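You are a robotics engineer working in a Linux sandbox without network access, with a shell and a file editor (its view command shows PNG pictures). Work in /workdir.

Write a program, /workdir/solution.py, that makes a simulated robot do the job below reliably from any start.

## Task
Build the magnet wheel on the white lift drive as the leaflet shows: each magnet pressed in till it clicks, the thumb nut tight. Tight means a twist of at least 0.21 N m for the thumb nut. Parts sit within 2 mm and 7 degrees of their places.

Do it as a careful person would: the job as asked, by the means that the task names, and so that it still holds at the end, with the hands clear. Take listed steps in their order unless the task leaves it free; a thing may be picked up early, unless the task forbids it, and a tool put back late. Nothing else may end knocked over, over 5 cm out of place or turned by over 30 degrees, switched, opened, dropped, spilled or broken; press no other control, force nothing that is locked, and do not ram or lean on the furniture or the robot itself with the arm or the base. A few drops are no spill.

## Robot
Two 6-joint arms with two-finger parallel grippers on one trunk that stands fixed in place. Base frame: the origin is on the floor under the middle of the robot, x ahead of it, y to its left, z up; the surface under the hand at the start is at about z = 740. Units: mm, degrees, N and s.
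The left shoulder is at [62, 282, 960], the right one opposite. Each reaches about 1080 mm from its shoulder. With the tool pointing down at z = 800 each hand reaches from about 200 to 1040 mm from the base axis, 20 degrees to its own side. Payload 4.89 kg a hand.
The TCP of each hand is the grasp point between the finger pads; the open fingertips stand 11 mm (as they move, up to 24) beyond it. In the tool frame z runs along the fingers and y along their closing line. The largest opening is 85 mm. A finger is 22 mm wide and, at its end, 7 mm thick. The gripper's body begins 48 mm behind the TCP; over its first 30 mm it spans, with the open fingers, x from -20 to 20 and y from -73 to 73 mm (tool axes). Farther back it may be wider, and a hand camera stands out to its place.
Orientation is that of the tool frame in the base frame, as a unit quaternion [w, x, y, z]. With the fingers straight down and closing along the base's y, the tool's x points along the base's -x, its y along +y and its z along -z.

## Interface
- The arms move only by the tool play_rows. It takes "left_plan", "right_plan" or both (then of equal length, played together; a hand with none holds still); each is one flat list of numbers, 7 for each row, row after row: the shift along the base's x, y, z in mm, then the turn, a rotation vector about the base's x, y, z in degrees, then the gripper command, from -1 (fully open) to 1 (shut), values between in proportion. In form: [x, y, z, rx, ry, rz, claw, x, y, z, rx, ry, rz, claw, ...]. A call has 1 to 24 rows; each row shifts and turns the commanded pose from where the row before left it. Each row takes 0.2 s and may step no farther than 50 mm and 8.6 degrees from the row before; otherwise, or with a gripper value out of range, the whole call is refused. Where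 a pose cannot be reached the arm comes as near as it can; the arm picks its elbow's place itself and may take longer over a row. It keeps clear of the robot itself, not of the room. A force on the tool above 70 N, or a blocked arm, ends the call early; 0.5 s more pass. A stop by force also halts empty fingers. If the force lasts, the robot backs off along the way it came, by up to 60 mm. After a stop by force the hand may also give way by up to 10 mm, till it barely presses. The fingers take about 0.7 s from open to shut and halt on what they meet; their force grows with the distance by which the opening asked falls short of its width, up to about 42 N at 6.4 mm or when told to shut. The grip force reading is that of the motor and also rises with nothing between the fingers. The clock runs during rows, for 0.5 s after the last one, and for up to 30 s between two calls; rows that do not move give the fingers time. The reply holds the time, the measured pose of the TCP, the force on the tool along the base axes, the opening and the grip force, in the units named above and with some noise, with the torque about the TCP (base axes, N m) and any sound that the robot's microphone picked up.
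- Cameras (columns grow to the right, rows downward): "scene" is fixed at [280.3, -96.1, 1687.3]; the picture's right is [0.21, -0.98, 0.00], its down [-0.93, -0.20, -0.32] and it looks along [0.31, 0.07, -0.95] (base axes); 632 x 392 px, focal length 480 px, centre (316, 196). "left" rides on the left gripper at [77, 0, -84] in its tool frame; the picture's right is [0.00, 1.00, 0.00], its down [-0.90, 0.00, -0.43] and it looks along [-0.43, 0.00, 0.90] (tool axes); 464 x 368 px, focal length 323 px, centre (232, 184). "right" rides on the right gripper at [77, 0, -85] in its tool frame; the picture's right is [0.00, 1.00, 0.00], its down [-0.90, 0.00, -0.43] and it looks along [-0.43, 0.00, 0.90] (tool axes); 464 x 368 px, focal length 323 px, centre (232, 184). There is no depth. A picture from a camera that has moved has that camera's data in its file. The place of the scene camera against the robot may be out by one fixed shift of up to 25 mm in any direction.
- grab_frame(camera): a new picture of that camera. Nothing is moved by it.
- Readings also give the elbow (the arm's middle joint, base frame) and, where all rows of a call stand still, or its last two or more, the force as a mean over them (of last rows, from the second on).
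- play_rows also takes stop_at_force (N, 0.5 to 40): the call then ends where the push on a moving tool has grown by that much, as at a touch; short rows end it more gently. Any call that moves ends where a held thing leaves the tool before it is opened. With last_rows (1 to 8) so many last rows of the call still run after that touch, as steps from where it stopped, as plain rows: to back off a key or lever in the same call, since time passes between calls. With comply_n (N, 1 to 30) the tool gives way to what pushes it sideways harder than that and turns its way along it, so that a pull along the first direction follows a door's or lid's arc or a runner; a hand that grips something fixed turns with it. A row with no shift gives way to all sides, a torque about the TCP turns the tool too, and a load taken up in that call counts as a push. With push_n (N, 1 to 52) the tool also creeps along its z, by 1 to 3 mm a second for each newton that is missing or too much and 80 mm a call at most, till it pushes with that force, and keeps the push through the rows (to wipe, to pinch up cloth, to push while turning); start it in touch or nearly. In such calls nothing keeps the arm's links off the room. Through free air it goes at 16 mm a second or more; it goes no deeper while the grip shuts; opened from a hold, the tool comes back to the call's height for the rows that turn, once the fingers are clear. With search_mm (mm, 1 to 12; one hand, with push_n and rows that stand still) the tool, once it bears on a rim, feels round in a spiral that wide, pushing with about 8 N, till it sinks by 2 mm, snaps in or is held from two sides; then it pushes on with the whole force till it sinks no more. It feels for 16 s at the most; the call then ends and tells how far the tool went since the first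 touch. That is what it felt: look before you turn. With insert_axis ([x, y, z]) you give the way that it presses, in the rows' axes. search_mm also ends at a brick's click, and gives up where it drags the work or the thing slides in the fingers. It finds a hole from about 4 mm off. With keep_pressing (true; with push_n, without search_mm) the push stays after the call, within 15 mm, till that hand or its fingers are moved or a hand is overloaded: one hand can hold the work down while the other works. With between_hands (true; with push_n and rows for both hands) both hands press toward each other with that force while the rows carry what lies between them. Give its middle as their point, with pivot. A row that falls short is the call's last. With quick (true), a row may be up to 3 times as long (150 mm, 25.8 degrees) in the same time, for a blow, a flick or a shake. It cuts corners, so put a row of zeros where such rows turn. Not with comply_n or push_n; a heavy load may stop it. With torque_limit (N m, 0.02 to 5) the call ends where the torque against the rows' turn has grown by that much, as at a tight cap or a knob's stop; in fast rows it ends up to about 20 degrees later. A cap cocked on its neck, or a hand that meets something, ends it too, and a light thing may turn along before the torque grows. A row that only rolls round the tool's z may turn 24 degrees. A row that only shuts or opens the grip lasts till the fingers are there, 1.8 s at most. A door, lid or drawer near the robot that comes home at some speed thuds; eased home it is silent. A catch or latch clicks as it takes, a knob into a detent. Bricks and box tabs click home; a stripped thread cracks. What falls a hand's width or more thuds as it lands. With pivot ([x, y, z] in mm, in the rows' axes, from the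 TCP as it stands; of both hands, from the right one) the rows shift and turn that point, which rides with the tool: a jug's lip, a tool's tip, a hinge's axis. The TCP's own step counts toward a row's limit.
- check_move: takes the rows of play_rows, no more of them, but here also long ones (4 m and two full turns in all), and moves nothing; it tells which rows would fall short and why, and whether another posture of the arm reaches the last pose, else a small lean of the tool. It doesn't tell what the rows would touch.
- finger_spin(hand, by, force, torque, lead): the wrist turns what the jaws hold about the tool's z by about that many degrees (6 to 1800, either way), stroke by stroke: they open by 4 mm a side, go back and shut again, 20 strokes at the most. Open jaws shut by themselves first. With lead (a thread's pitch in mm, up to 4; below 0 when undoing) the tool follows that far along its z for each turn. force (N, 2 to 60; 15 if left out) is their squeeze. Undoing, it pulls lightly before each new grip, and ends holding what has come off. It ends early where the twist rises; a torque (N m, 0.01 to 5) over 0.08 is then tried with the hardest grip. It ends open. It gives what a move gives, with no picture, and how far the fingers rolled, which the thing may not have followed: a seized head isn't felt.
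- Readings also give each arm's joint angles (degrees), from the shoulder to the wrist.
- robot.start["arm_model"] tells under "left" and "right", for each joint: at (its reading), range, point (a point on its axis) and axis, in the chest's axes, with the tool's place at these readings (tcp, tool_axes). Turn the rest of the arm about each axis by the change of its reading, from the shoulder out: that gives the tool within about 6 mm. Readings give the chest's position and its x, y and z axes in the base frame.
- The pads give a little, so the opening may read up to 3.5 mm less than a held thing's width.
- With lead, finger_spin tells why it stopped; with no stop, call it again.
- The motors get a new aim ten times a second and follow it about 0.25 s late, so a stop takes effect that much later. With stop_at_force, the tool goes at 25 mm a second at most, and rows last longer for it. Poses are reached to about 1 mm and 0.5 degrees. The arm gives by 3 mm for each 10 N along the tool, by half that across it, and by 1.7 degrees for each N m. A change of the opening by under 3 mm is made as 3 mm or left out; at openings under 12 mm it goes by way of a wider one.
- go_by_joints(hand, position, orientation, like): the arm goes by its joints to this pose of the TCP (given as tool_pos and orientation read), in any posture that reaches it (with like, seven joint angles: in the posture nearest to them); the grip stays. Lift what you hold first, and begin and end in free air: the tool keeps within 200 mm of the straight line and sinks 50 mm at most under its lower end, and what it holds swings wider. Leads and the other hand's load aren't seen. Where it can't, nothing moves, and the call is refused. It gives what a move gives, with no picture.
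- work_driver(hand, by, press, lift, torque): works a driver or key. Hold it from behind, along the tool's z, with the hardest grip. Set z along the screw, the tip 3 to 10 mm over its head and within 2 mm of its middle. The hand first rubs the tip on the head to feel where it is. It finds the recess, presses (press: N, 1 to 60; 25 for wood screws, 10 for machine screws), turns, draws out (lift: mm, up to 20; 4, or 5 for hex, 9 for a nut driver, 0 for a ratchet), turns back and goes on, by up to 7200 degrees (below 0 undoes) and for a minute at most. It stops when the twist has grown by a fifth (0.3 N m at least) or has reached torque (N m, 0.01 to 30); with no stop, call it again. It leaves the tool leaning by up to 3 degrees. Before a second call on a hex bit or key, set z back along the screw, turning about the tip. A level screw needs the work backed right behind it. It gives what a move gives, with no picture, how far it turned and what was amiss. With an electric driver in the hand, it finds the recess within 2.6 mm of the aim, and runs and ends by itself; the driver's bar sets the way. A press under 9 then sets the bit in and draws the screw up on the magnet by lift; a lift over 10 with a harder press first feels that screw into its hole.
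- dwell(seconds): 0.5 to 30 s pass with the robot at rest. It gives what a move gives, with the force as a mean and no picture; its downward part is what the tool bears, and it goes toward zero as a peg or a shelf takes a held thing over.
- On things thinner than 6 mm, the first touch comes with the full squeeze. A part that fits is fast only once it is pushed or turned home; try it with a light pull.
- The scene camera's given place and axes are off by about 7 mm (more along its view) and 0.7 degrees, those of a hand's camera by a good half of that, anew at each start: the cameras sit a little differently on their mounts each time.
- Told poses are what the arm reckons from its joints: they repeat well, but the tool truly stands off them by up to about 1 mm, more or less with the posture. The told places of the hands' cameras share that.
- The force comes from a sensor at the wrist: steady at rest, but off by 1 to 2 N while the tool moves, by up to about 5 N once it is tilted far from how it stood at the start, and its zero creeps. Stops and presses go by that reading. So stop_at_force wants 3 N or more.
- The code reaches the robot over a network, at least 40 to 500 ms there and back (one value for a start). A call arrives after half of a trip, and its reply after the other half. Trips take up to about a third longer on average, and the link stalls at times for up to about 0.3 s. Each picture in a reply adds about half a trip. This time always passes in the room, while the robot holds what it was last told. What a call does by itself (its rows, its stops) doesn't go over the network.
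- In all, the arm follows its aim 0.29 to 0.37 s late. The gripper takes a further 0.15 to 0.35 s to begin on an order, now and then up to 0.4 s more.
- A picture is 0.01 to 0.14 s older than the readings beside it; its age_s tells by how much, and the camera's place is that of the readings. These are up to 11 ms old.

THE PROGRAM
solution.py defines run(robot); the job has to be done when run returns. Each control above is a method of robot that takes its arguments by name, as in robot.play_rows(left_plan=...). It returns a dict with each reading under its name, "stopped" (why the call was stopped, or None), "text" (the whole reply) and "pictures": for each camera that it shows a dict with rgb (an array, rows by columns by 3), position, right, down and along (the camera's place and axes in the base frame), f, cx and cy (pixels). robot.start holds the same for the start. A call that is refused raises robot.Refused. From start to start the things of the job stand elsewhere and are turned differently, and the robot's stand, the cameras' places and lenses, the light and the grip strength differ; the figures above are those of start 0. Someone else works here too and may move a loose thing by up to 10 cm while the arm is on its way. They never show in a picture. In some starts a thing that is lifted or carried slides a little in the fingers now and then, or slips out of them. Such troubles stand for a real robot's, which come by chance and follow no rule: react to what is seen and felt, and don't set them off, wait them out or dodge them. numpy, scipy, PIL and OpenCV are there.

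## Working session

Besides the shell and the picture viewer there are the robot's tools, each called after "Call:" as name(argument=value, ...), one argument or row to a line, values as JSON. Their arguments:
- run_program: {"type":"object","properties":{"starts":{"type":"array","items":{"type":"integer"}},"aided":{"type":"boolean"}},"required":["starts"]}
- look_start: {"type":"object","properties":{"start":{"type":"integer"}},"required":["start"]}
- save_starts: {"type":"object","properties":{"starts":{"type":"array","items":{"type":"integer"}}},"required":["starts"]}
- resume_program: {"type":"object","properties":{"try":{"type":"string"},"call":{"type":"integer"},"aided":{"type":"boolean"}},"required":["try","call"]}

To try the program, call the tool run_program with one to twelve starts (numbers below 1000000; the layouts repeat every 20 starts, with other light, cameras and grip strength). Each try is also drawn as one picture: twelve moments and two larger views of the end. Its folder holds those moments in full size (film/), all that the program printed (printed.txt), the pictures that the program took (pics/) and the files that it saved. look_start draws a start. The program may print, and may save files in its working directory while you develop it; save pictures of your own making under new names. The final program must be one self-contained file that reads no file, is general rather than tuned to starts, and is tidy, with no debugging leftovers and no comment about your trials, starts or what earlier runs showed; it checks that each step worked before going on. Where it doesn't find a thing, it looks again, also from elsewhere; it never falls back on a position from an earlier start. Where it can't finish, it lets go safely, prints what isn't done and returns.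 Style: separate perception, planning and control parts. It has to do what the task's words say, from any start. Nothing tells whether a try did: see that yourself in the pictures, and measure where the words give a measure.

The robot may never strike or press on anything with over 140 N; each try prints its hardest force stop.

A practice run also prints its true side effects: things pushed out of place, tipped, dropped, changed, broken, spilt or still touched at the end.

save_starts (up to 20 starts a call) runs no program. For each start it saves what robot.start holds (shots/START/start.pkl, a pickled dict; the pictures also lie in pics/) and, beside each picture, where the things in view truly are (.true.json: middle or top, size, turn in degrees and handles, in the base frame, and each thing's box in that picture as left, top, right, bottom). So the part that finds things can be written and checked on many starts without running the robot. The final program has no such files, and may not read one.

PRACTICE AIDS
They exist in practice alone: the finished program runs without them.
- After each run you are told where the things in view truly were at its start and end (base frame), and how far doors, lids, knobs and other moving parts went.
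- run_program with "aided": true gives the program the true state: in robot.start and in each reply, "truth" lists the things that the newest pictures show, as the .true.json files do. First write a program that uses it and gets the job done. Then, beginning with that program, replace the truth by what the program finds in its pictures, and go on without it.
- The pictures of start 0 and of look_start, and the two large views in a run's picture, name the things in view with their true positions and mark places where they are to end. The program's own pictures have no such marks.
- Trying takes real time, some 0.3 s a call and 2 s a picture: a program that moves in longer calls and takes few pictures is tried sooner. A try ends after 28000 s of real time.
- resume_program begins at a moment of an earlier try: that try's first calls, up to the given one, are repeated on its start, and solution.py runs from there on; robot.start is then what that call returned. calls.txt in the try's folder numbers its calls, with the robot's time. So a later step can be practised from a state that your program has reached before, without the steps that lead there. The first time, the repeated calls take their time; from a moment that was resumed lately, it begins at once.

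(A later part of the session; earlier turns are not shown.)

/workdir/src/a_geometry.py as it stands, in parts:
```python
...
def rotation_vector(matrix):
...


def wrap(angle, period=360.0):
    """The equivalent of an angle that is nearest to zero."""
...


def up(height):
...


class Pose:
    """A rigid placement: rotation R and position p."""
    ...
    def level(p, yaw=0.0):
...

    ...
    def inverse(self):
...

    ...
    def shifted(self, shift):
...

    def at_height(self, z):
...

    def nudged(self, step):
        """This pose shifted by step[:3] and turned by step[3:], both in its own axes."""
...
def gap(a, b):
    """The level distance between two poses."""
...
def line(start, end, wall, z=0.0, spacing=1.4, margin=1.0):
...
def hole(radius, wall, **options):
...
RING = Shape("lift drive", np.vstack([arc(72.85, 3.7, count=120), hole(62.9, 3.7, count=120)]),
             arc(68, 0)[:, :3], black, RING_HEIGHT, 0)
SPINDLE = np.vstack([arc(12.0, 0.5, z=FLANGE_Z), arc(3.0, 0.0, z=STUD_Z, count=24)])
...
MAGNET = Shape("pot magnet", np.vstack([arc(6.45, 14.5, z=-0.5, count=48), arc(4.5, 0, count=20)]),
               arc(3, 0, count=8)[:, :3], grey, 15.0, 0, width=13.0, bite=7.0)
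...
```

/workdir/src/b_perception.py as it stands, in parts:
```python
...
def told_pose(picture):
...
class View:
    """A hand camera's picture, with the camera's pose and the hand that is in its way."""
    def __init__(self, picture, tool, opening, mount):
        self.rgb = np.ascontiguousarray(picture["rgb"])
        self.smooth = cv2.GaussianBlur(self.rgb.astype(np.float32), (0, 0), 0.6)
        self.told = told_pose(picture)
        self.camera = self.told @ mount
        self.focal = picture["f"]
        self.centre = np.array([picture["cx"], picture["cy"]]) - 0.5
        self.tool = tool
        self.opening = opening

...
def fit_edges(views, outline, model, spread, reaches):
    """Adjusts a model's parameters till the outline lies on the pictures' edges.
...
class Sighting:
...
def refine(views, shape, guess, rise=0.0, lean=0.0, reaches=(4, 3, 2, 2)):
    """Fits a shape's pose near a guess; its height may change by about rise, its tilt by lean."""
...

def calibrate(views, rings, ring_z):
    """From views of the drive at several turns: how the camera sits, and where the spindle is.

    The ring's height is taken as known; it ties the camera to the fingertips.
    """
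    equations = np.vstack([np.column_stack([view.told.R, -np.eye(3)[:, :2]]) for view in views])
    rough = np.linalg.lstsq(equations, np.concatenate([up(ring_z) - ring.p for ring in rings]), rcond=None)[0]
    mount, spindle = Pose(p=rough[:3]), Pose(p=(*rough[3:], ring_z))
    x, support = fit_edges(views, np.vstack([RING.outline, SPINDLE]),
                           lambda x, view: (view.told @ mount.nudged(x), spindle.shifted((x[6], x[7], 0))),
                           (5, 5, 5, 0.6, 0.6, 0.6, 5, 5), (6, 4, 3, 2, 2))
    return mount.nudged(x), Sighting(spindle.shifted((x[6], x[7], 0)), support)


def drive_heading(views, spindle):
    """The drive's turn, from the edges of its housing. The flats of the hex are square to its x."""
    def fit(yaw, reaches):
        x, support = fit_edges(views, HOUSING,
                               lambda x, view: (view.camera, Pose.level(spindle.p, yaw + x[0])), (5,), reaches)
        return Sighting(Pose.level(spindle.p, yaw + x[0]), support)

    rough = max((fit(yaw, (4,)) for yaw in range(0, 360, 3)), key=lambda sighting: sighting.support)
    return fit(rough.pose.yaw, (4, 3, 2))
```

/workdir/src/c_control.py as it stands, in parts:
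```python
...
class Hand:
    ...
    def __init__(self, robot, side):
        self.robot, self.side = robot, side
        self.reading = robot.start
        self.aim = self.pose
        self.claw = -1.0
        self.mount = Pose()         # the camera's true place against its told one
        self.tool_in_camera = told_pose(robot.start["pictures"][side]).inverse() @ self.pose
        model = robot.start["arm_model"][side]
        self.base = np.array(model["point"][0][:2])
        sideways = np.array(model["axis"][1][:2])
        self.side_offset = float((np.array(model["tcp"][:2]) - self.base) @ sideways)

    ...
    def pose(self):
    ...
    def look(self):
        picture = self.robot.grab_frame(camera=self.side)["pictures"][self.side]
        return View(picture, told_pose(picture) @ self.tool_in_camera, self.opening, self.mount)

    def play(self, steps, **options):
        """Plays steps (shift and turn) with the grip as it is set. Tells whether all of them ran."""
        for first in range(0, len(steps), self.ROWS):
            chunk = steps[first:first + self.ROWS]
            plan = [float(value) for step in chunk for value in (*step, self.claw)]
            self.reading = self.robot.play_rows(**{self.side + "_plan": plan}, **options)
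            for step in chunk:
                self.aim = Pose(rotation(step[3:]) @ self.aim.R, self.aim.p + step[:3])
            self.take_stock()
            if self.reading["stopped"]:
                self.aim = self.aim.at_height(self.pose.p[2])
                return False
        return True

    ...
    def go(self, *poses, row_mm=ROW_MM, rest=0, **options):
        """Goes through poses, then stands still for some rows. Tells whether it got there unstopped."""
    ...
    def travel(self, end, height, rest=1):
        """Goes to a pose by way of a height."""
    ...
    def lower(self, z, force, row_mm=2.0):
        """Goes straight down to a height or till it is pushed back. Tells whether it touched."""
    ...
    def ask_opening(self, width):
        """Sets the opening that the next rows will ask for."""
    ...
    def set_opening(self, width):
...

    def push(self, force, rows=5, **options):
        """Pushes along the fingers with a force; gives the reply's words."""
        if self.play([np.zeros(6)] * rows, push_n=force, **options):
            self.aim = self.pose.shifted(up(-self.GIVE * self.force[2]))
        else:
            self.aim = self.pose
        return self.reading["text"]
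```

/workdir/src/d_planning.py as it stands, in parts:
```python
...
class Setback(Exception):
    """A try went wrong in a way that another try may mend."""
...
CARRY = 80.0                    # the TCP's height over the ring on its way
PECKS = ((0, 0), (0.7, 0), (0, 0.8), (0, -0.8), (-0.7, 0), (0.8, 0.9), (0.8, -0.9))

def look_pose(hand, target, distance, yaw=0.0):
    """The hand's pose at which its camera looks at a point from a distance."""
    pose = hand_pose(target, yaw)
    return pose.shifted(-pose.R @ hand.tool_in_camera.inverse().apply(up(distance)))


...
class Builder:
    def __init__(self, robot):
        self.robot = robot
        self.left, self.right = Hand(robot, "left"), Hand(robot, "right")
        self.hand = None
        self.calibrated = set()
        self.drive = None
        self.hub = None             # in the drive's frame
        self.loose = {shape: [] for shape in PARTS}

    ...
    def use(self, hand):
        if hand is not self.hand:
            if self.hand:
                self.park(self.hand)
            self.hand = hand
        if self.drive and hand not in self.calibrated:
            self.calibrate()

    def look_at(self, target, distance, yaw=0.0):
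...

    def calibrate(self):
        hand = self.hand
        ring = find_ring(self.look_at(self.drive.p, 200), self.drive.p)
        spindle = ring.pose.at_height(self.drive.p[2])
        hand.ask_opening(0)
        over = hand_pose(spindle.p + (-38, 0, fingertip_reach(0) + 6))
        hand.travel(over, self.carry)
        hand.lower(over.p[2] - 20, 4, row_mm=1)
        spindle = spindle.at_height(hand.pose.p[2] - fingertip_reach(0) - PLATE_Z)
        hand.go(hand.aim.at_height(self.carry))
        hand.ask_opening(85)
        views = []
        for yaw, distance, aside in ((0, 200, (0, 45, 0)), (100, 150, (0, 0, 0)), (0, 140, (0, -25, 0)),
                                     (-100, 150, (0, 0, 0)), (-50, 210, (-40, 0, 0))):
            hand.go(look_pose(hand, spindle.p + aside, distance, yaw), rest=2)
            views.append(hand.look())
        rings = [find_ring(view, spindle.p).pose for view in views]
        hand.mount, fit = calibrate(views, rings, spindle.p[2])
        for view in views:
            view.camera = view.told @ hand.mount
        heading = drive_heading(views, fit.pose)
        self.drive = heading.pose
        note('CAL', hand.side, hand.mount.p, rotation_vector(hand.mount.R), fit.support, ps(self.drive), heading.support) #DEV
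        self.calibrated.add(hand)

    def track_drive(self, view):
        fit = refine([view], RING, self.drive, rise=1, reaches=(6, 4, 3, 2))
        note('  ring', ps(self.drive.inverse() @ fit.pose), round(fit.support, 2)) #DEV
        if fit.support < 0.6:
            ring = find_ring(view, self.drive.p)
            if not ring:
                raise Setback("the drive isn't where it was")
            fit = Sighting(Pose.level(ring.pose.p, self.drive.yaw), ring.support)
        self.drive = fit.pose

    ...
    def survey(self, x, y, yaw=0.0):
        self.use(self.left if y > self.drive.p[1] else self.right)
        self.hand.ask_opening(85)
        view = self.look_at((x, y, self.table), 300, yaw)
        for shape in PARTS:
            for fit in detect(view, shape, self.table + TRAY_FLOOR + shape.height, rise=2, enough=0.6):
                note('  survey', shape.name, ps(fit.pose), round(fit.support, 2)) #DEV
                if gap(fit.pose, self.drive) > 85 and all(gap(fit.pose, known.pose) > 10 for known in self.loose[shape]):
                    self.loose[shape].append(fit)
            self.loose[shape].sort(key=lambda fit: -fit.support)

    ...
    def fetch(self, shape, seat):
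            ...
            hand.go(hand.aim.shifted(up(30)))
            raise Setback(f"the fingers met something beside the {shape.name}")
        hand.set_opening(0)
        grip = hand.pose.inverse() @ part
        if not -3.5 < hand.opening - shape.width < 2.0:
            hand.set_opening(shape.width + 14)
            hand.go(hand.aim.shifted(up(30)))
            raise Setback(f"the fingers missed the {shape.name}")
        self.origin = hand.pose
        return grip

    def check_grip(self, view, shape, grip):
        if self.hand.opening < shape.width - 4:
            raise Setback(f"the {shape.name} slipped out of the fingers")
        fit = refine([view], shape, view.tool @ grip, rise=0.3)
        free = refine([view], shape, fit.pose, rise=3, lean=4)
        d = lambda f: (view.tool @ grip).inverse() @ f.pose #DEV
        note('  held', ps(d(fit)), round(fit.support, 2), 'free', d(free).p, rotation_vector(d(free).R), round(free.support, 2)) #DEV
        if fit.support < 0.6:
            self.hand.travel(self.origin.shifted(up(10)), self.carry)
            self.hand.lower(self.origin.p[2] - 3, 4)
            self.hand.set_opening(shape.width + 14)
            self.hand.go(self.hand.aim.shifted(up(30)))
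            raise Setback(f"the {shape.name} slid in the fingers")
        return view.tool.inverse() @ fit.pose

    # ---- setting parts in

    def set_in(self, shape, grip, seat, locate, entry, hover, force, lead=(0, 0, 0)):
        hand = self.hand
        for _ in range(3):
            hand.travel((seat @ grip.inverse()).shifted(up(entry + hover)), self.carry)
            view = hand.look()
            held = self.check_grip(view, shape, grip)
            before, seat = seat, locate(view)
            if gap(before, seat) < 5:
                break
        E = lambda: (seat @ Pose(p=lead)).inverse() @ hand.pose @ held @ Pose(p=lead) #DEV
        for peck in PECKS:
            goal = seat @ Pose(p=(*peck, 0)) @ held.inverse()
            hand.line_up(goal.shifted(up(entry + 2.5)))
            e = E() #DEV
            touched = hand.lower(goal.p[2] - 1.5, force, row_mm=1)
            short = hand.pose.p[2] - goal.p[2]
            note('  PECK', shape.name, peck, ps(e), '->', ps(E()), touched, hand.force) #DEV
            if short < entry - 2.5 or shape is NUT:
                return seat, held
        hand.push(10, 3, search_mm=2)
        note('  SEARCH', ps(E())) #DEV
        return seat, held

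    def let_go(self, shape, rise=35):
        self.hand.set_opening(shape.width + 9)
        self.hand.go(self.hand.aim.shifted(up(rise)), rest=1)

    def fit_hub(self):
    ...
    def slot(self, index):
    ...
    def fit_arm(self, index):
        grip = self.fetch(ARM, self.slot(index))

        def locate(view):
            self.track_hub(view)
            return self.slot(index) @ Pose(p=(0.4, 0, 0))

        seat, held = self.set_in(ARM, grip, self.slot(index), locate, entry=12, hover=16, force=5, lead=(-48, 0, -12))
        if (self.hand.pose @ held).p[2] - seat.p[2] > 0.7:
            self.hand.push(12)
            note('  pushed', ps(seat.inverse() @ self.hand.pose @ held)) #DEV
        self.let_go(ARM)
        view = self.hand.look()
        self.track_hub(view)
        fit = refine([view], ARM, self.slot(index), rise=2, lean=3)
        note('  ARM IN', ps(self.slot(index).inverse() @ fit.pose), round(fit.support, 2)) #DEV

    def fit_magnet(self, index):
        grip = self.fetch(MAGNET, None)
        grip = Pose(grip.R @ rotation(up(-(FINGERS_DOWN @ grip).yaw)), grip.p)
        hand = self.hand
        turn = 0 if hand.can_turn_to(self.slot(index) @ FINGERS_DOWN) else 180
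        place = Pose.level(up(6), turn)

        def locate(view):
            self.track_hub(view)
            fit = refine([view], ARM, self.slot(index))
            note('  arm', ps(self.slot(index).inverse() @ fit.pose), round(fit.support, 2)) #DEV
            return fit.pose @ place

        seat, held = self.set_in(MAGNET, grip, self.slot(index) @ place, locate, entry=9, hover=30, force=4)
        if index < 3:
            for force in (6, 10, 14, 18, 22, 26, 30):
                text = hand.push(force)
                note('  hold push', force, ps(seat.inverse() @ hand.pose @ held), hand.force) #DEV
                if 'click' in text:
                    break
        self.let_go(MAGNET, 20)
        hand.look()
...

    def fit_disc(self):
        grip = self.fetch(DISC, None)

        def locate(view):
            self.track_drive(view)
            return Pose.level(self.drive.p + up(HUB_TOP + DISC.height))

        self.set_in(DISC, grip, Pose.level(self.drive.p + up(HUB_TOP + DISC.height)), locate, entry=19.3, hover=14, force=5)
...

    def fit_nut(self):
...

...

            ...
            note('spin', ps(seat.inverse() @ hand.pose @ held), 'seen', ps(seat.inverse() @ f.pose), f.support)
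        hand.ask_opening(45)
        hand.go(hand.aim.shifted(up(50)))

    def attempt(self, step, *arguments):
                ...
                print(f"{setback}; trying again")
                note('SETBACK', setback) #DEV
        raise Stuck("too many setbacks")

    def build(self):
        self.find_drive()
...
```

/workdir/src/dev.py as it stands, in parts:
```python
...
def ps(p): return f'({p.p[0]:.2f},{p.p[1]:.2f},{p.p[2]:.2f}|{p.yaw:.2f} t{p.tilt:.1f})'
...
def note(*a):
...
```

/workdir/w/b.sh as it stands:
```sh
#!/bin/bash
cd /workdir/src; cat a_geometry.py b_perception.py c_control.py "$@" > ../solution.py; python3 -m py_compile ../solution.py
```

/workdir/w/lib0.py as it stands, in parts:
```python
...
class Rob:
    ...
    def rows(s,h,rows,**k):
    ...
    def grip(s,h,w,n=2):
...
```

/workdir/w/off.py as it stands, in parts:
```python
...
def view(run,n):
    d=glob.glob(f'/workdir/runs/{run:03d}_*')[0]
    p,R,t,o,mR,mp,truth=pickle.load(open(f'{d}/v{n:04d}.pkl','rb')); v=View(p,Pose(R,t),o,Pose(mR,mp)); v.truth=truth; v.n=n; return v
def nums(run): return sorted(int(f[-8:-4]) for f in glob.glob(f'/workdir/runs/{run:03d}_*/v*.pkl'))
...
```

```bash
cd /workdir; grep -v "^#" runs/012*/log.txt | cut -c1-220
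```

```text
hover (669.26,290.55,755.60|-82.14 t0.0) 1.0 in hand (25.88,0.05,-55.63|-0.03 t0.2) tool (665.69,316.39,811.14|-82.11 t0.2) (665.50,317.50,810.80|-82.13 t0.3)
15 (668.91,290.90,755.60|-82.13 t0.0) 0.99 in hand (25.65,0.24,-30.12|-0.01 t0.2) tool (665.20,316.39,785.63|-82.12 t0.2) (665.40,317.40,785.50|-82.13 t0.3)
down (669.28,290.79,755.60|-82.05 t0.0) 0.96 in hand (25.57,0.03,-15.35|0.06 t0.2) tool (665.75,316.18,770.85|-82.11 t0.2) (665.60,317.30,771.10|-82.13 t0.3)
shut (668.43,290.48,755.60|-82.69 t0.0) 0.97 in hand (25.68,-0.75,-15.45|-0.57 t0.2) tool (665.66,316.08,770.95|-82.11 t0.2) (665.50,317.30,771.20|-82.13 t0.3)
up5 (668.56,290.38,760.06|-82.65 t0.0) 0.99 in hand (25.85,-0.74,-15.71|-0.54 t0.2) tool (665.76,316.16,775.67|-82.11 t0.3) (665.70,317.20,775.40|-82.13 t0.3)
up85 (668.79,290.26,840.09|-82.61 t0.0) 0.96 in hand (25.79,-0.72,-15.56|-0.51 t0.2) tool (666.00,315.96,855.56|-82.11 t0.3) (666.00,317.20,855.70|-82.13 t0.3)
side (608.61,90.94,839.83|-82.35 t0.2) 0.91 in hand (25.88,-0.70,-15.66|-0.26 t0.3) tool (605.75,116.67,855.49|-82.09 t0.0) (605.30,117.50,855.40|-82.13 t0.0)
back (668.24,291.85,760.83|-82.53 t0.3) 0.99 in hand (25.81,-0.69,-15.63|-0.42 t0.3) tool (665.38,317.51,776.46|-82.11 t0.0) (665.50,318.80,776.50|-82.13 t0.0)
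hover (602.53,228.08,755.60|94.87 t0.0) 1.0 in hand (26.52,0.40,-54.43|0.17 t0.2) tool (605.23,201.76,810.06|94.70 t0.2) (606.40,201.60,810.50|94.62 t0.1)
15 (602.48,228.08,755.60|94.84 t0.0) 0.98 in hand (26.74,-0.19,-29.32|0.16 t0.2) tool (604.55,201.46,784.96|94.68 t0.2) (605.90,201.20,785.10|94.62 t0.1)
down (602.55,227.71,755.60|94.84 t0.0) 0.91 in hand (26.56,-0.14,-13.92|0.16 t0.2) tool (604.62,201.25,769.55|94.68 t0.2) (605.70,201.30,769.80|94.62 t0.3)
shut (603.28,227.89,755.60|94.04 t0.0) 0.96 in hand (26.70,-0.78,-14.00|-0.64 t0.2) tool (604.72,201.24,769.64|94.68 t0.2) (605.80,201.30,769.90|94.62 t0.1)
up5 (603.13,227.84,761.03|94.08 t0.2) 0.91 in hand (26.65,-0.77,-13.97|-0.62 t0.4) tool (604.59,201.24,775.04|94.70 t0.2) (605.60,201.20,775.00|94.62 t0.1)
up85 (603.33,227.70,841.20|94.10 t0.2) 0.79 in hand (26.32,-0.73,-13.69|-0.58 t0.5) tool (604.79,201.48,855.00|94.67 t0.3) (605.70,201.50,855.20|94.62 t0.3)
side (542.96,27.38,841.88|94.16 t0.4) 0.74 in hand (25.98,-0.70,-13.32|-0.50 t0.7) tool (544.42,1.49,855.31|94.66 t0.3) (545.50,1.50,855.60|94.62 t0.3)
back (602.18,226.48,763.34|94.22 t0.6) 0.77 in hand (25.56,-0.66,-12.98|-0.44 t0.8) tool (603.65,201.01,776.43|94.67 t0.3) (604.60,201.20,776.70|94.62 t0.1)
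hover (601.96,290.48,755.60|-96.20 t0.0) 1.0 in hand (27.06,-0.21,-55.18|-0.31 t0.1) tool (604.82,317.35,810.80|-95.90 t0.1) (605.10,318.70,810.70|-96.00 t0.2)
15 (602.08,290.57,755.60|-96.13 t0.0) 0.99 in hand (26.77,0.26,-29.72|-0.24 t0.1) tool (604.51,317.22,785.33|-95.89 t0.1) (604.80,318.60,785.20|-96.00 t0.2)
down (602.02,290.62,755.60|-96.15 t0.0) 0.97 in hand (26.73,0.14,-14.63|-0.26 t0.1) tool (604.60,317.22,770.23|-95.89 t0.1) (604.80,318.40,770.00|-96.00 t0.2)
shut (601.28,290.65,755.60|-96.15 t0.0) 0.99 in hand (26.67,-0.60,-14.54|-0.26 t0.1) tool (604.59,317.11,770.14|-95.89 t0.1) (604.70,318.40,770.00|-96.00 t0.2)
up5 (601.11,290.54,760.56|-96.17 t0.1) 1.0 in hand (26.77,-0.61,-14.68|-0.28 t0.1) tool (604.43,317.10,775.25|-95.89 t0.1) (604.60,318.30,775.10|-96.00 t0.2)
up85 (601.73,290.63,841.31|-96.17 t0.1) 1.0 in hand (26.67,-0.63,-14.54|-0.28 t0.0) tool (605.08,317.10,855.86|-95.89 t0.1) (605.00,318.20,856.00|-96.00 t0.2)
side (541.15,90.64,840.96|-96.29 t0.0) 0.93 in hand (26.58,-0.61,-14.38|-0.38 t0.1) tool (544.47,117.02,855.34|-95.91 t0.1) (544.60,118.20,855.50|-96.00 t0.0)
back (600.98,291.18,762.21|-96.64 t0.3) 0.91 in hand (26.52,-0.61,-14.33|-0.27 t0.2) tool (604.53,317.41,776.65|-96.37 t0.2) (604.50,318.40,776.70|-96.49 t0.3)
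```

```bash
cd /workdir/w; cat > t8.py <<'E'
from off import *
import re,sys
run=int(sys.argv[1]); d=glob.glob(f'/workdir/runs/{run:03d}_*')[0]
last={}; rows={'l':[],'r':[]}
for l in open(d+'/log.txt'):
    m=re.match(r'#(\d+) [\d.]+ \w+ (\w) n\d+ (?:\{.*?\})? ?\[(.*?)\] y(\S+) t(\S+)',l)
    if m: last[m[2]]=(np.array(eval(m[3])),float(m[4]))
    m=re.match(r'#(\d+) grab (\w)',l)
    if m and m[2] in last: rows[m[2]].append((view(run,int(m[1])),*last[m[2]]))
print(pickle.load(open(f'{d}/v{rows["l"][3][0].n:04d}.pkl','rb'))[0].items().__repr__()[-500:])
for h,r in rows.items():
    if not r: continue
    A=np.vstack([np.hstack([np.eye(3)[:,:2],v.tool.R]) for v,p,y in r]); b=np.concatenate([v.tool.p-p for v,p,y in r])
    x=np.linalg.lstsq(A,b,rcond=None)[0]; res=(b-A@x).reshape(-1,3); print(h,x,'sd',res.std(0),'max',abs(res).max(0),'yaw',np.std([wrap(v.tool.yaw-y) for v,p,y in r]))
    print(np.c_[[v.n for v,p,y in r],res,[p for v,p,y in r]][:40:3])
E
python3 t8.py 11
```

```text
  [ 40,  38,  34],
        [ 39,  38,  34],
        ...,
        [ 36,  35,  27],
        [ 35,  33,  25],
        [ 35,  31,  25]],

       [[ 11,  10,   6],
        [ 42,  42,  38],
        [ 43,  42,  37],
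        ...,
        [ 34,  32,  25],
        [ 34,  32,  24],
        [ 35,  31,  23]],

       [[ 13,  11,   7],
        [ 44,  41,  37],
        [ 41,  39,  33],
        ...,
        [ 34,  28,  24],
        [ 32,  28,  22],
        [ 33,  31,  25]]], shape=(368, 464, 3), dtype=uint8))])
l [-0.52 -0.55 -0.59  0.42 -0.02] sd [0.1  0.19 0.13] max [0.21 0.35 0.38] yaw 0.05472817500878793
[[  2.     0.12  -0.     0.17 575.    -0.1  953.7 ]
 [ 11.     0.02  -0.14  -0.38 570.7   31.1  824.9 ]
 [ 17.    -0.     0.21   0.04 524.5   27.8  878.9 ]
 [ 57.     0.06   0.21  -0.05 564.8   59.   827.8 ]
 [ 70.     0.17   0.33   0.04 530.9   35.6  827.4 ]
 [ 83.     0.15   0.04  -0.23 535.6   -4.1  826.9 ]
 [ 97.    -0.21   0.05   0.1  574.5  -21.7  828.4 ]
 [123.     0.     0.08  -0.1  607.1    2.2  828.1 ]
 [139.    -0.02   0.01   0.05 602.3   43.7  828.8 ]]
r [-0.49 -0.32 -0.4   0.26  0.09] sd [0.15 0.16 0.18] max [0.4  0.34 0.53] yaw 0.04166822306501352
[[  20.     -0.14    0.08   -0.05  560.5    19.8   869.3 ]
 [  29.     -0.06   -0.09   -0.08  590.     -7.9   814.7 ]
 [  35.     -0.14    0.04    0.23  578.2  -239.8   925.7 ]
 [  47.      0.18   -0.28    0.    569.8    19.5   838.9 ]
 [ 179.      0.02   -0.16   -0.2   562.2    86.9   815.8 ]
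 [ 198.     -0.      0.05    0.04  507.9    45.6   847.5 ]
 [ 224.     -0.12   -0.1     0.15  540.4  -230.3   815.8 ]
 [ 236.      0.03    0.06   -0.11  514.3   -21.3   847.2 ]
 [ 245.     -0.06    0.16    0.03  650.7  -251.9   814.9 ]]
```

```bash
cd /workdir/w; python3 - <<'E'
import pickle,glob
for f in sorted(glob.glob('/workdir/runs/012*/v*.pkl'))[:5]:
    p=pickle.load(open(f,'rb'))[0]; print({k:(list(v) if hasattr(v,'__len__') else v) for k,v in p.items() if k!='rgb'})
s=pickle.load(open('/workdir/shots/0/start.pkl','rb')); print({k:(list(v) if hasattr(v,'__len__') else v) for k,v in s['pictures']['left'].items() if k!='rgb'}, s['left_tool_pos'])
E
cat > t9.py <<'E'
from off import *
import re,sys
run=int(sys.argv[1]); d=glob.glob(f'/workdir/runs/{run:03d}_*')[0]
last={}
for l in open(d+'/log.txt'):
    m=re.match(r'#(\d+) [\d.]+ \w+ (\w) n\d+ (?:\{.*?\})? ?\[(.*?)\] y(\S+) t(\S+)',l)
    if m: last[m[2]]=(np.array(eval(m[3])),float(m[4]))
    m=re.match(r'#(\d+) grab (\w)',l)
    if m and m[2] in last:
        v=view(run,int(m[1])); dd=v.tool.p-last[m[2]][0]; print(m[2],v.n,round(v.tool.yaw),last[m[2]][0],dd,Pose.level((0,0,0),v.tool.yaw).R.T@dd)
E
python3 t9.py 11 | sort -k1,1 -k3,3n | awk 'NR%2==0'
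```

```text
{'position': [np.float64(654.8), np.float64(393.5), np.float64(894.3)], 'right': [np.float64(0.9908), np.float64(0.1351), np.float64(-0.0017)], 'down': [np.float64(0.1224), np.float64(-0.8923), np.float64(0.4346)], 'along': [np.float64(0.0572), np.float64(-0.4309), np.float64(-0.9006)], 'f': 323.2, 'cx': 232.0, 'cy': 184.0, 'age_s': 0.046}
{'position': [np.float64(654.4), np.float64(393.5), np.float64(868.8)], 'right': [np.float64(0.9909), np.float64(0.1349), np.float64(-0.0027)], 'down': [np.float64(0.1227), np.float64(-0.8922), np.float64(0.4345)], 'along': [np.float64(0.0563), np.float64(-0.4309), np.float64(-0.9006)], 'f': 323.2, 'cx': 232.0, 'cy': 184.0, 'age_s': 0.023}
{'position': [np.float64(654.9), np.float64(393.3), np.float64(854.0)], 'right': [np.float64(0.9908), np.float64(0.1351), np.float64(-0.0022)], 'down': [np.float64(0.1226), np.float64(-0.8921), np.float64(0.4347)], 'along': [np.float64(0.0567), np.float64(-0.4311), np.float64(-0.9006)], 'f': 323.2, 'cx': 232.0, 'cy': 184.0, 'age_s': 0.043}
{'position': [np.float64(654.8), np.float64(393.2), np.float64(854.1)], 'right': [np.float64(0.9908), np.float64(0.135), np.float64(-0.002)], 'down': [np.float64(0.1224), np.float64(-0.8921), np.float64(0.4347)], 'along': [np.float64(0.0569), np.float64(-0.431), np.float64(-0.9006)], 'f': 323.2, 'cx': 232.0, 'cy': 184.0, 'age_s': 0.029}
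{'position': [np.float64(654.9), np.float64(393.3), np.float64(858.8)], 'right': [np.float64(0.9908), np.float64(0.1351), np.float64(-0.0022)], 'down': [np.float64(0.1226), np.float64(-0.892), np.float64(0.4349)], 'along': [np.float64(0.0568), np.float64(-0.4313), np.float64(-0.9004)], 'f': 323.2, 'cx': 232.0, 'cy': 184.0, 'age_s': 0.039}
{'position': [np.float64(631.1), np.float64(295.5), np.float64(1109.8)], 'right': [np.float64(0.0002), np.float64(1.0), np.float64(-0.0024)], 'down': [np.float64(0.903), np.float64(0.0008), np.float64(0.4295)], 'along': [np.float64(0.4295), np.float64(-0.0023), np.float64(-0.903)], 'f': 323.2, 'cx': 232.0, 'cy': 184.0, 'age_s': 0.02} [708.5, 295.8, 1026.2]
l 90 -143 [536.8  -4.9 832.3] [-0.68 -1.11  0.18] [1.21 0.47 0.18]
l 118 -96 [605.5 318.  810.2] [-0.2  -1.39  0.19] [ 1.4  -0.05  0.19]
l 134 -86 [541.2 317.8 810.4] [-0.05 -1.43  0.06] [ 1.42 -0.16  0.06]
l 92 -82 [665.1 317.4 809.6] [-0.14 -1.16 -0.03] [ 1.13 -0.29 -0.03]
l 17 -50 [524.5  27.8 878.9] [ 0.18 -0.52  0.06] [ 0.51 -0.2   0.06]
l 132 -23 [609.3   3.4 835.4] [ 0.37 -0.11  0.09] [0.39 0.05 0.09]
l 75 -21 [531.8  36.  833.4] [ 0.2  -0.31 -0.03] [ 0.3  -0.22 -0.03]
l 2 0 [575.   -0.1 953.7] [ 0.19 -0.13  0.19] [ 0.18 -0.13  0.19]
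l 50 0 [577.3 240.  927. ] [ 0.19 -0.02 -0.03] [ 0.19 -0.02 -0.03]
l 139 37 [602.3  43.7 828.8] [-0.33  0.15  0.06] [-0.17  0.32  0.06]
l 77 88 [666.2 201.2 808.8] [-1.08  0.37  0.  ] [0.32 1.1  0.  ]
l 57 98 [564.8  59.  827.8] [-0.96  0.19 -0.03] [ 0.31  0.92 -0.03]
l 11 100 [570.7  31.1 824.9] [-1.02 -0.18 -0.36] [-0.    1.04 -0.36]
r 33 -50 [524.1  26.6 877.8] [ 0.13 -0.48  0.2 ] [ 0.45 -0.21  0.2 ]
r 193 0 [ 578.9 -286.7  815.9] [ 0.13  0.06 -0.24] [ 0.14  0.06 -0.24]
r 224 0 [ 540.4 -230.3  815.8] [-0.22 -0.16  0.06] [-0.22 -0.16  0.06]
r 238 0 [ 586.7 -237.   816. ] [-0.05 -0.21 -0.15] [-0.05 -0.21 -0.15]
r 247 0 [ 577.8 -239.7  926.4] [-0.    0.08 -0.02] [-0.    0.08 -0.02]
r 25 0 [563.7  63.  869.6] [-0.06 -0.4  -0.05] [-0.06 -0.4  -0.05]
r 35 0 [ 578.2 -239.8  925.7] [-0.23 -0.02  0.14] [-0.23 -0.02  0.14]
r 42 7 [569.4  18.8 841.8] [ 0.07 -0.1   0.08] [ 0.06 -0.11  0.08]
r 229 35 [514.  -20.7 847.9] [-0.11  0.35 -0.22] [ 0.12  0.35 -0.22]
r 236 36 [514.3 -21.3 847.2] [-0.29  0.19 -0.2 ] [-0.13  0.32 -0.2 ]
r 191 97 [562.3  86.4 832.7] [-0.59  0.23 -0.62] [ 0.29  0.56 -0.62]
r 27 100 [570.2  28.6 824.5] [-0.99 -0.25 -0.1 ] [-0.08  1.02 -0.1 ]
r 210 157 [508.9  46.  816.1] [-0.97 -0.21 -0.14] [ 0.8   0.58 -0.14]
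```

```bash
cd /workdir/src; sed -n '/#176 /,/#181 /p' ../runs/011*/log.txt | cut -c1-200; python3 - <<'E'
s=open('b_perception.py').read()
s=s.replace('''        self.told = told_pose(picture)
        self.camera = self.told @ mount
''','''        self.camera = tool @ mount
''')
a=s.index('def calibrate('); b=s.index('def drive_heading')
s=s[:a]+'''def calibrate(views, rings, ring_z):
    """From views of the drive at several turns: how the camera sits on the hand, and where the spindle is.

    The ring's height is taken as known; it ties the camera to the fingertips.
    """
    equations = np.vstack([np.column_stack([view.tool.R, -np.eye(3)[:, :2]]) for view in views])
    rough = np.linalg.lstsq(equations, np.concatenate([up(ring_z) - ring.p for ring in rings]), rcond=None)[0]
    mount = (views[0].tool.inverse() @ views[0].camera).shifted(rough[:3])
    spindle = Pose(p=(*rough[3:], ring_z))
    x, support = fit_edges(views, np.vstack([RING.outline, SPINDLE]),
                           lambda x, view: (view.tool @ mount.nudged(x), spindle.shifted((x[6], x[7], 0))),
                           (5, 5, 5, 0.6, 0.6, 0.6, 5, 5), (6, 4, 3, 2, 2))
    return mount.nudged(x), Sighting(spindle.shifted((x[6], x[7], 0)), support)


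'''+s[b:]
open('b_perception.py','w').write(s)

s=open('c_control.py').read()
s=s.replace('''        self.mount = Pose()         # the camera's true place against its told one
        self.tool_in_camera = told_pose(robot.start["pictures"][side]).inverse() @ self.pose
''','''        self.told_mount = self.pose.inverse() @ told_pose(robot.start["pictures"][side])
        self.mount = self.told_mount        # the camera's pose on the hand, till it is calibrated
''')
s=s.replace('''        picture = self.robot.grab_frame(camera=self.side)["pictures"][self.side]
        return View(picture, told_pose(picture) @ self.tool_in_camera, self.opening, self.mount)
''','''        """A picture from the hand at rest. Its axes tell the hand's turn more finely than the readings do."""
        picture = self.robot.grab_frame(camera=self.side)["pictures"][self.side]
        tool = Pose(told_pose(picture).R @ self.told_mount.R.T, self.pose.p)
        return View(picture, tool, self.opening, self.mount)
''')
a=s.index('    def push(')
s=s[:a]+'''    def rise(self, height, rest=0):
        self.go(self.aim.at_height(self.pose.p[2] + height), rest=rest)

    def feel_in(self, force, radius):
        """Feels round in a spiral for a hole. Tells whether the held part sank in."""
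        sank = not self.play([np.zeros(6)] * 3, push_n=force, search_mm=radius)
        self.aim = self.pose if sank else self.pose.shifted(up(-self.GIVE * force))
        return sank


'''
s=s.replace('''            self.reading = self.robot.play_rows(**{self.side + "_plan": plan}, **options)
''','''            self.reading = self.robot.play_rows(**{self.side + "_plan": plan}, **options)
            self.heard += [line for line in self.reading["text"].splitlines() if line.startswith("heard")]
''').replace('''        self.claw = -1.0
''','''        self.claw = -1.0
        self.heard = []
''')
open('c_control.py','w').write(s)

s=open('d_planning.py').read()
s=s.replace('hand.tool_in_camera.inverse().apply','hand.mount.apply')
s=s.replace('view.camera = view.told @ hand.mount','view.camera = view.tool @ hand.mount')
s=s.replace("hand.mount.p, rotation_vector(hand.mount.R)","hand.mount.p - hand.told_mount.p, rotation_vector(hand.told_mount.R.T @ hand.mount.R)")
s=s.replace('''        self.calibrated = set()''','''        self.ring_z = {}
        self.held = None''').replace('''        if self.drive and hand not in self.calibrated:
            self.calibrate()
''','''        if self.drive:
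            if hand not in self.ring_z:
                self.calibrate()
            self.drive = self.drive.at_height(self.ring_z[hand])
''').replace("self.calibrated.add(hand)","self.ring_z[hand] = self.drive.p[2]")
s=s.replace("refine([view], RING, self.drive, rise=1, reaches","refine([view], RING, self.drive, reaches").replace('''        if fit.support < 0.6:
            ring = find_ring''','''        if fit.support < 0.35:
            ring = find_ring''').replace("Pose.level(ring.pose.p, self.drive.yaw)","Pose.level(ring.pose.p, self.drive.yaw).at_height(self.drive.p[2])")
s=s.replace('''        self.origin = hand.pose
''','''        self.held = shape, hand.pose
''')
a=s.index("        if fit.support < 0.6:\n            self.hand.travel"); b=s.index("        return view.tool.inverse() @ fit.pose")
s=s[:a]+'''        if fit.support < 0.6:
            raise Setback(f"the {shape.name} slid in the fingers")
'''+s[b:]
s=s.replace('''    # ---- setting parts in
''','''    def put_back(self):
        (shape, origin), hand = self.held, self.hand
        if hand.opening > 4:
            hand.travel(origin.shifted(up(15)), self.carry)
            hand.lower(origin.p[2] - 6, 4)
            self.let_go(shape)
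        self.held = None

    # ---- setting parts in
''')
s=s.replace('''                note('SETBACK', setback) #DEV
''','''                note('SETBACK', setback) #DEV
                if self.held:
                    self.put_back()
''')
s=s.replace('''        self.hand.go(self.hand.aim.shifted(up(rise)), rest=1)
''','''        self.held = None
        self.hand.rise(rise, rest=2)
''')
s=s.replace("hand.travel((seat @ grip.inverse()).shifted(up(entry + hover)), self.carry)","hand.travel((seat @ grip.inverse()).shifted(up(entry + hover)), self.carry, rest=2)")
s=s.replace("hand.push(10, 3, search_mm=2)","hand.feel_in(10, 2)")
s=s.replace("            self.hand.push(12)\n","            self.hand.lower(self.hand.pose.p[2] - 12, 15, row_mm=1)\n")
s=s.replace("entry=12, hover=16, force=5","entry=12, hover=16, force=8")
a=s.index("        seat, held = self.set_in(MAGNET"); b=s.index("    def fit_disc")
s=s[:a]+'''        hand.heard.clear()
        seat, held = self.set_in(MAGNET, grip, self.slot(index) @ place, locate, entry=6, hover=30, force=8)
        note('  heard', hand.heard) #DEV
        hand.lower(hand.pose.p[2] - 10, 15, row_mm=1)
        note('  pressed', ps(seat.inverse() @ hand.pose @ held), hand.heard) #DEV
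        self.let_go(MAGNET, 30)
        view = hand.look()
        fit = refine([view], MAGNET, seat, rise=2)
        note('  MAGNET IN', ps(seat.inverse() @ fit.pose), round(fit.support, 2)) #DEV
        if index == 0:
            hand.set_opening(0)
            hand.lower(seat.p[2] + 23.5 - 12, 35, row_mm=1)
            note('  top', hand.pose.p[2] - 23.5 - seat.p[2], hand.heard) #DEV
            hand.rise(20)

'''+s[b:]
s=s.replace("place = Pose.level(up(6), turn)","place = Pose.level(up(9), turn)")
s=s.replace('''                if gap(fit.pose, self.drive) > 85 and''','''                if (shape is not MAGNET or fit.support > 0.65) and gap(fit.pose, self.drive) > 85 and''')
s=s.replace("        hand.ask_opening(45)\n        hand.go(hand.aim.shifted(up(50)))","        hand.ask_opening(45)\n        self.held = None\n        hand.rise(50)")
s=s.replace("PECKS = ((0, 0), (0.7, 0), (0, 0.8), (0, -0.8), (-0.7, 0), (0.8, 0.9), (0.8, -0.9))","PECKS = ((0, 0), (0.7, 0), (0, 0.7), (-0.7, 0), (0, -0.7), (0.8, 0.8), (-0.8, 0.8), (-0.8, -0.8), (0.8, -0.8))")
s=s.replace("self.slot(index) @ Pose(p=(0.4, 0, 0))","self.slot(index)")
open('d_planning.py','w').write(s)
s=open('../w/off.py').read()
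s=s.replace("v=View(p,Pose(R,t),o,Pose(mR,mp))","v=View(p,Pose(R,t),o,Pose(mR,mp) if run>12 else Pose(R,t).inverse()@told_pose(p)@Pose(mR,mp))")
open('../w/off.py','w').write(s)
E
../w/b.sh d_planning.py dev.py
```

```text
#176 345.6 play r n5 {'push_n': 30} [563.0, 87.3, 809.6] y96.5 t0.5 F[-4.2, -2.0, 29.3] M[-0.09, 0.13, 0.01] w12.7 g41.6 
  hold push 30 (1.36,-1.64,1.10|-0.21 t0.2) [-4.2 -2.  29.3]
#177 347.5 play r n2  [563.4, 87.2, 809.3] y96.5 t0.5 F[-0.5, 0.5, 0.1] M[-0.07, -0.08, 0.0] w22.3 g0.2 
#178 348.6 play r n2  [562.2, 86.9, 815.8] y96.5 t0.5 F[-0.5, 0.2, -0.7] M[-0.03, -0.1, -0.01] w22.3 g0.0 
#179 grab right
#180 350.4 play r n2  [562.1, 86.9, 815.8] y96.4 t0.5 F[-0.7, -0.2, -0.3] M[0.0, -0.1, -0.03] w12.7 g42.1 
#181 351.7 play r n5 {'stop_at_force': 4} [562.1, 86.9, 815.8] y96.5 t0.5 F[-0.7, 0.0, 0.1] M[-0.03, -0.11, -0.02] w12.7 g41.7 stopped in row 4 (right hand): TOUCH
```

Call:
run_program(
  starts=[0,1,2,3],
)

```text
start 0: the program ran to its end; ended at 520 s after 273 calls; force stops 0; side effects: none; picture: runs/013_start0/film.png
truly, at the start (base frame, mm): lift drive middle [576.0, 21.0, 772.0], turned 98.0 degrees; wheel hub middle [664.0, -174.0, 751.0], turned -83.0 degrees; wheel arm middle [543.0, 312.0, 750.0], turned -86.0 degrees; wheel arm middle [543.0, 208.0, 750.0], turned 84.0 degrees; wheel arm middle [605.0, 312.0, 750.0], turned -96.0 degrees; wheel arm middle [605.0, 208.0, 750.0], turned 95.0 degrees; wheel arm middle [667.0, 312.0, 750.0], turned -82.0 degrees; wheel arm middle [667.0, 208.0, 750.0], turned 88.0 degrees; clamp disc middle [655.0, -250.0, 749.0], turned -97.0 degrees; pot magnet middle [548.0, -180.0, 751.0], turned 83.0 degrees; pot magnet middle [542.0, -230.0, 751.0], turned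 83.0 degrees; pot magnet middle [536.0, -279.0, 751.0], turned 83.0 degrees; pot magnet middle [594.0, -186.0, 751.0], turned 83.0 degrees; pot magnet middle [588.0, -235.0, 751.0], turned 83.0 degrees; pot magnet middle [582.0, -285.0, 751.0], turned 83.0 degrees; thumb nut middle [646.0, -317.0, 751.0], turned 83.0 degrees
truly, at the end (base frame, mm): lift drive middle [576.0, 21.0, 772.0], turned 98.0 degrees; wheel hub middle [570.0, 21.0, 778.0], turned -82.0 degrees; wheel arm middle [607.0, 49.0, 780.0], turned 38.0 degrees; wheel arm middle [527.0, 39.0, 780.0], turned 157.0 degrees; wheel arm middle [577.0, -26.0, 780.0], turned -83.0 degrees; wheel arm middle [614.0, 4.0, 780.0], turned -21.0 degrees; wheel arm middle [564.0, 67.0, 780.0], turned 97.0 degrees; wheel arm middle [533.0, -8.0, 780.0], turned -144.0 degrees; clamp disc middle [655.0, -250.0, 749.0], turned -97.0 degrees; pot magnet middle [548.0, -180.0, 751.0], turned 83.0 degrees; pot magnet middle [579.0, -47.0, 787.0], turned -1.0 degrees; pot magnet middle [562.0, 88.0, 787.0], turned 179.0 degrees; pot magnet middle [516.0, -20.0, 787.0], turned 116.0 degrees; pot magnet middle [634.0, -4.0, 787.0], turned 61.0 degrees; pot magnet middle [507.0, 47.0, 787.0], turned -121.0 degrees; thumb nut middle [646.0, -318.0, 751.0], turned 83.0 degrees
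the pot magnet isn't where it was; trying again
the pot magnet isn't where it was; trying again
the pot magnet isn't where it was; trying again
the pot magnet isn't where it was; trying again
the pot magnet isn't where it was; trying again
too many setbacks

start 1: the program ran to its end; ended at 560 s after 262 calls; force stops 0; side effects: none; picture: runs/013_start1/film.png
truly, at the start (base frame, mm): lift drive middle [696.0, 68.0, 772.0], turned -19.0 degrees; wheel hub middle [757.0, -120.0, 751.0], turned -78.0 degrees; wheel arm middle [643.0, 362.0, 750.0], turned -86.0 degrees; wheel arm middle [643.0, 258.0, 750.0], turned 84.0 degrees; wheel arm middle [705.0, 362.0, 750.0], turned -96.0 degrees; wheel arm middle [705.0, 258.0, 750.0], turned 95.0 degrees; wheel arm middle [767.0, 362.0, 750.0], turned -82.0 degrees; wheel arm middle [767.0, 258.0, 750.0], turned 88.0 degrees; clamp disc middle [754.0, -196.0, 749.0], turned -92.0 degrees; pot magnet middle [642.0, -136.0, 751.0], turned 88.0 degrees; pot magnet middle [641.0, -186.0, 751.0], turned 88.0 degrees; pot magnet middle [639.0, -236.0, 751.0], turned 88.0 degrees; pot magnet middle [688.0, -138.0, 751.0], turned 88.0 degrees; pot magnet middle [687.0, -188.0, 751.0], turned 88.0 degrees; pot magnet middle [685.0, -238.0, 751.0], turned 88.0 degrees; thumb nut middle [752.0, -264.0, 751.0], turned 88.0 degrees
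truly, at the end (base frame, mm): lift drive middle [696.0, 68.0, 772.0], turned -19.0 degrees; wheel hub middle [698.0, 74.0, 778.0], turned -76.0 degrees; wheel arm middle [710.0, 28.0, 780.0], turned -76.0 degrees; wheel arm middle [733.0, 106.0, 780.0], turned 41.0 degrees; wheel arm middle [663.0, 41.0, 780.0], turned -136.0 degrees; wheel arm middle [743.0, 60.0, 780.0], turned -18.0 degrees; wheel arm middle [653.0, 88.0, 780.0], turned 162.0 degrees; wheel arm middle [688.0, 120.0, 780.0], turned 101.0 degrees; clamp disc middle [699.0, 74.0, 791.0], turned -92.0 degrees; pot magnet middle [684.0, 141.0, 787.0], turned -171.0 degrees; pot magnet middle [715.0, 8.0, 787.0], turned 12.0 degrees; pot magnet middle [764.0, 53.0, 787.0], turned 70.0 degrees; pot magnet middle [648.0, 26.0, 787.0], turned -48.0 degrees; pot magnet middle [633.0, 94.0, 787.0], turned -110.0 degrees; pot magnet middle [749.0, 120.0, 787.0], turned 130.0 degrees; thumb nut middle [752.0, -264.0, 751.0], turned 88.0 degrees
the pot magnet slid in the fingers; trying again
the thumb nut isn't where it was; trying again
no thumb nut is to be found

start 2: the program ran to its end; ended at 658 s after 253 calls; force stops 0; side effects: none; picture: runs/013_start2/film.png
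truly, at the start (base frame, mm): lift drive middle [648.0, -37.0, 772.0], turned -78.0 degrees; wheel hub middle [713.0, -229.0, 751.0], turned -83.0 degrees; wheel arm middle [593.0, 262.0, 750.0], turned -86.0 degrees; wheel arm middle [593.0, 158.0, 750.0], turned 84.0 degrees; wheel arm middle [655.0, 262.0, 750.0], turned -96.0 degrees; wheel arm middle [655.0, 158.0, 750.0], turned 95.0 degrees; wheel arm middle [717.0, 262.0, 750.0], turned -82.0 degrees; wheel arm middle [717.0, 158.0, 750.0], turned 88.0 degrees; clamp disc middle [703.0, -304.0, 749.0], turned -97.0 degrees; pot magnet middle [598.0, -234.0, 751.0], turned 83.0 degrees; pot magnet middle [591.0, -284.0, 751.0], turned 83.0 degrees; pot magnet middle [585.0, -333.0, 751.0], turned 83.0 degrees; pot magnet middle [643.0, -240.0, 751.0], turned 83.0 degrees; pot magnet middle [637.0, -290.0, 751.0], turned 83.0 degrees; pot magnet middle [630.0, -339.0, 751.0], turned 83.0 degrees; thumb nut middle [694.0, -372.0, 751.0], turned 83.0 degrees
truly, at the end (base frame, mm): lift drive middle [648.0, -38.0, 772.0], turned -78.0 degrees; wheel hub middle [654.0, -37.0, 778.0], turned -78.0 degrees; wheel arm middle [619.0, -68.0, 780.0], turned -139.0 degrees; wheel arm middle [699.0, -52.0, 780.0], turned -19.0 degrees; wheel arm middle [645.0, 10.0, 780.0], turned 101.0 degrees; wheel arm middle [609.0, -22.0, 780.0], turned 162.0 degrees; wheel arm middle [663.0, -83.0, 780.0], turned -79.0 degrees; wheel arm middle [690.0, -6.0, 780.0], turned 40.0 degrees; clamp disc middle [654.0, -37.0, 791.0], turned -98.0 degrees; pot magnet middle [589.0, -15.0, 787.0], turned -116.0 degrees; pot magnet middle [603.0, -82.0, 787.0], turned -56.0 degrees; pot magnet middle [706.0, 8.0, 787.0], turned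 123.0 degrees; pot magnet middle [640.0, 30.0, 787.0], turned -176.0 degrees; pot magnet middle [667.0, -103.0, 787.0], turned 4.0 degrees; pot magnet middle [719.0, -58.0, 787.0], turned 63.0 degrees; thumb nut middle [654.0, -37.0, 803.0], turned 57.0 degrees

start 3: the program ran to its end; ended at 732 s after 267 calls; force stops 0; side effects: none; picture: runs/013_start3/film.png
truly, at the start (base frame, mm): lift drive middle [631.0, 67.0, 772.0], turned -98.0 degrees; wheel hub middle [708.0, -131.0, 751.0], turned -82.0 degrees; wheel arm middle [593.0, 362.0, 750.0], turned -86.0 degrees; wheel arm middle [593.0, 258.0, 750.0], turned 84.0 degrees; wheel arm middle [655.0, 362.0, 750.0], turned -96.0 degrees; wheel arm middle [655.0, 258.0, 750.0], turned 95.0 degrees; wheel arm middle [717.0, 362.0, 750.0], turned -82.0 degrees; wheel arm middle [717.0, 258.0, 750.0], turned 88.0 degrees; clamp disc middle [700.0, -207.0, 749.0], turned -96.0 degrees; pot magnet middle [593.0, -138.0, 751.0], turned 84.0 degrees; pot magnet middle [587.0, -188.0, 751.0], turned 84.0 degrees; pot magnet middle [582.0, -238.0, 751.0], turned 84.0 degrees; pot magnet middle [638.0, -144.0, 751.0], turned 84.0 degrees; pot magnet middle [633.0, -193.0, 751.0], turned 84.0 degrees; pot magnet middle [627.0, -243.0, 751.0], turned 84.0 degrees; thumb nut middle [692.0, -274.0, 751.0], turned 84.0 degrees
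truly, at the end (base frame, mm): lift drive middle [630.0, 67.0, 772.0], turned -99.0 degrees; wheel hub middle [637.0, 66.0, 778.0], turned -101.0 degrees; wheel arm middle [682.0, 82.0, 780.0], turned 20.0 degrees; wheel arm middle [673.0, 36.0, 780.0], turned -39.0 degrees; wheel arm middle [646.0, 114.0, 780.0], turned 79.0 degrees; wheel arm middle [628.0, 20.0, 780.0], turned -100.0 degrees; wheel arm middle [592.0, 51.0, 780.0], turned -161.0 degrees; wheel arm middle [601.0, 98.0, 780.0], turned 138.0 degrees; clamp disc middle [637.0, 66.0, 791.0], turned -98.0 degrees; pot magnet middle [572.0, 44.0, 787.0], turned -77.0 degrees; pot magnet middle [650.0, 134.0, 787.0], turned 162.0 degrees; pot magnet middle [585.0, 112.0, 787.0], turned -138.0 degrees; arm tray middle [655.0, 310.0, 744.0], turned -90.0 degrees; yellow t-shirt middle [724.0, -458.0, 776.0], its own corners (two of the hem, then the upper outer ends) [[720.0, -379.0, 745.0], [728.0, -451.0, 745.0], [626.0, -507.0, 745.0], [801.0, -403.0, 745.0]], the middle of its top edge [701.0, -542.0, 749.0], 20% lying open; shirt basket middle [715.0, -455.0, 785.0], turned 180.0 degrees; magnet tray middle [651.0, -195.0, 744.0], turned -96.0 degrees
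the wheel arm isn't where it was; trying again
```

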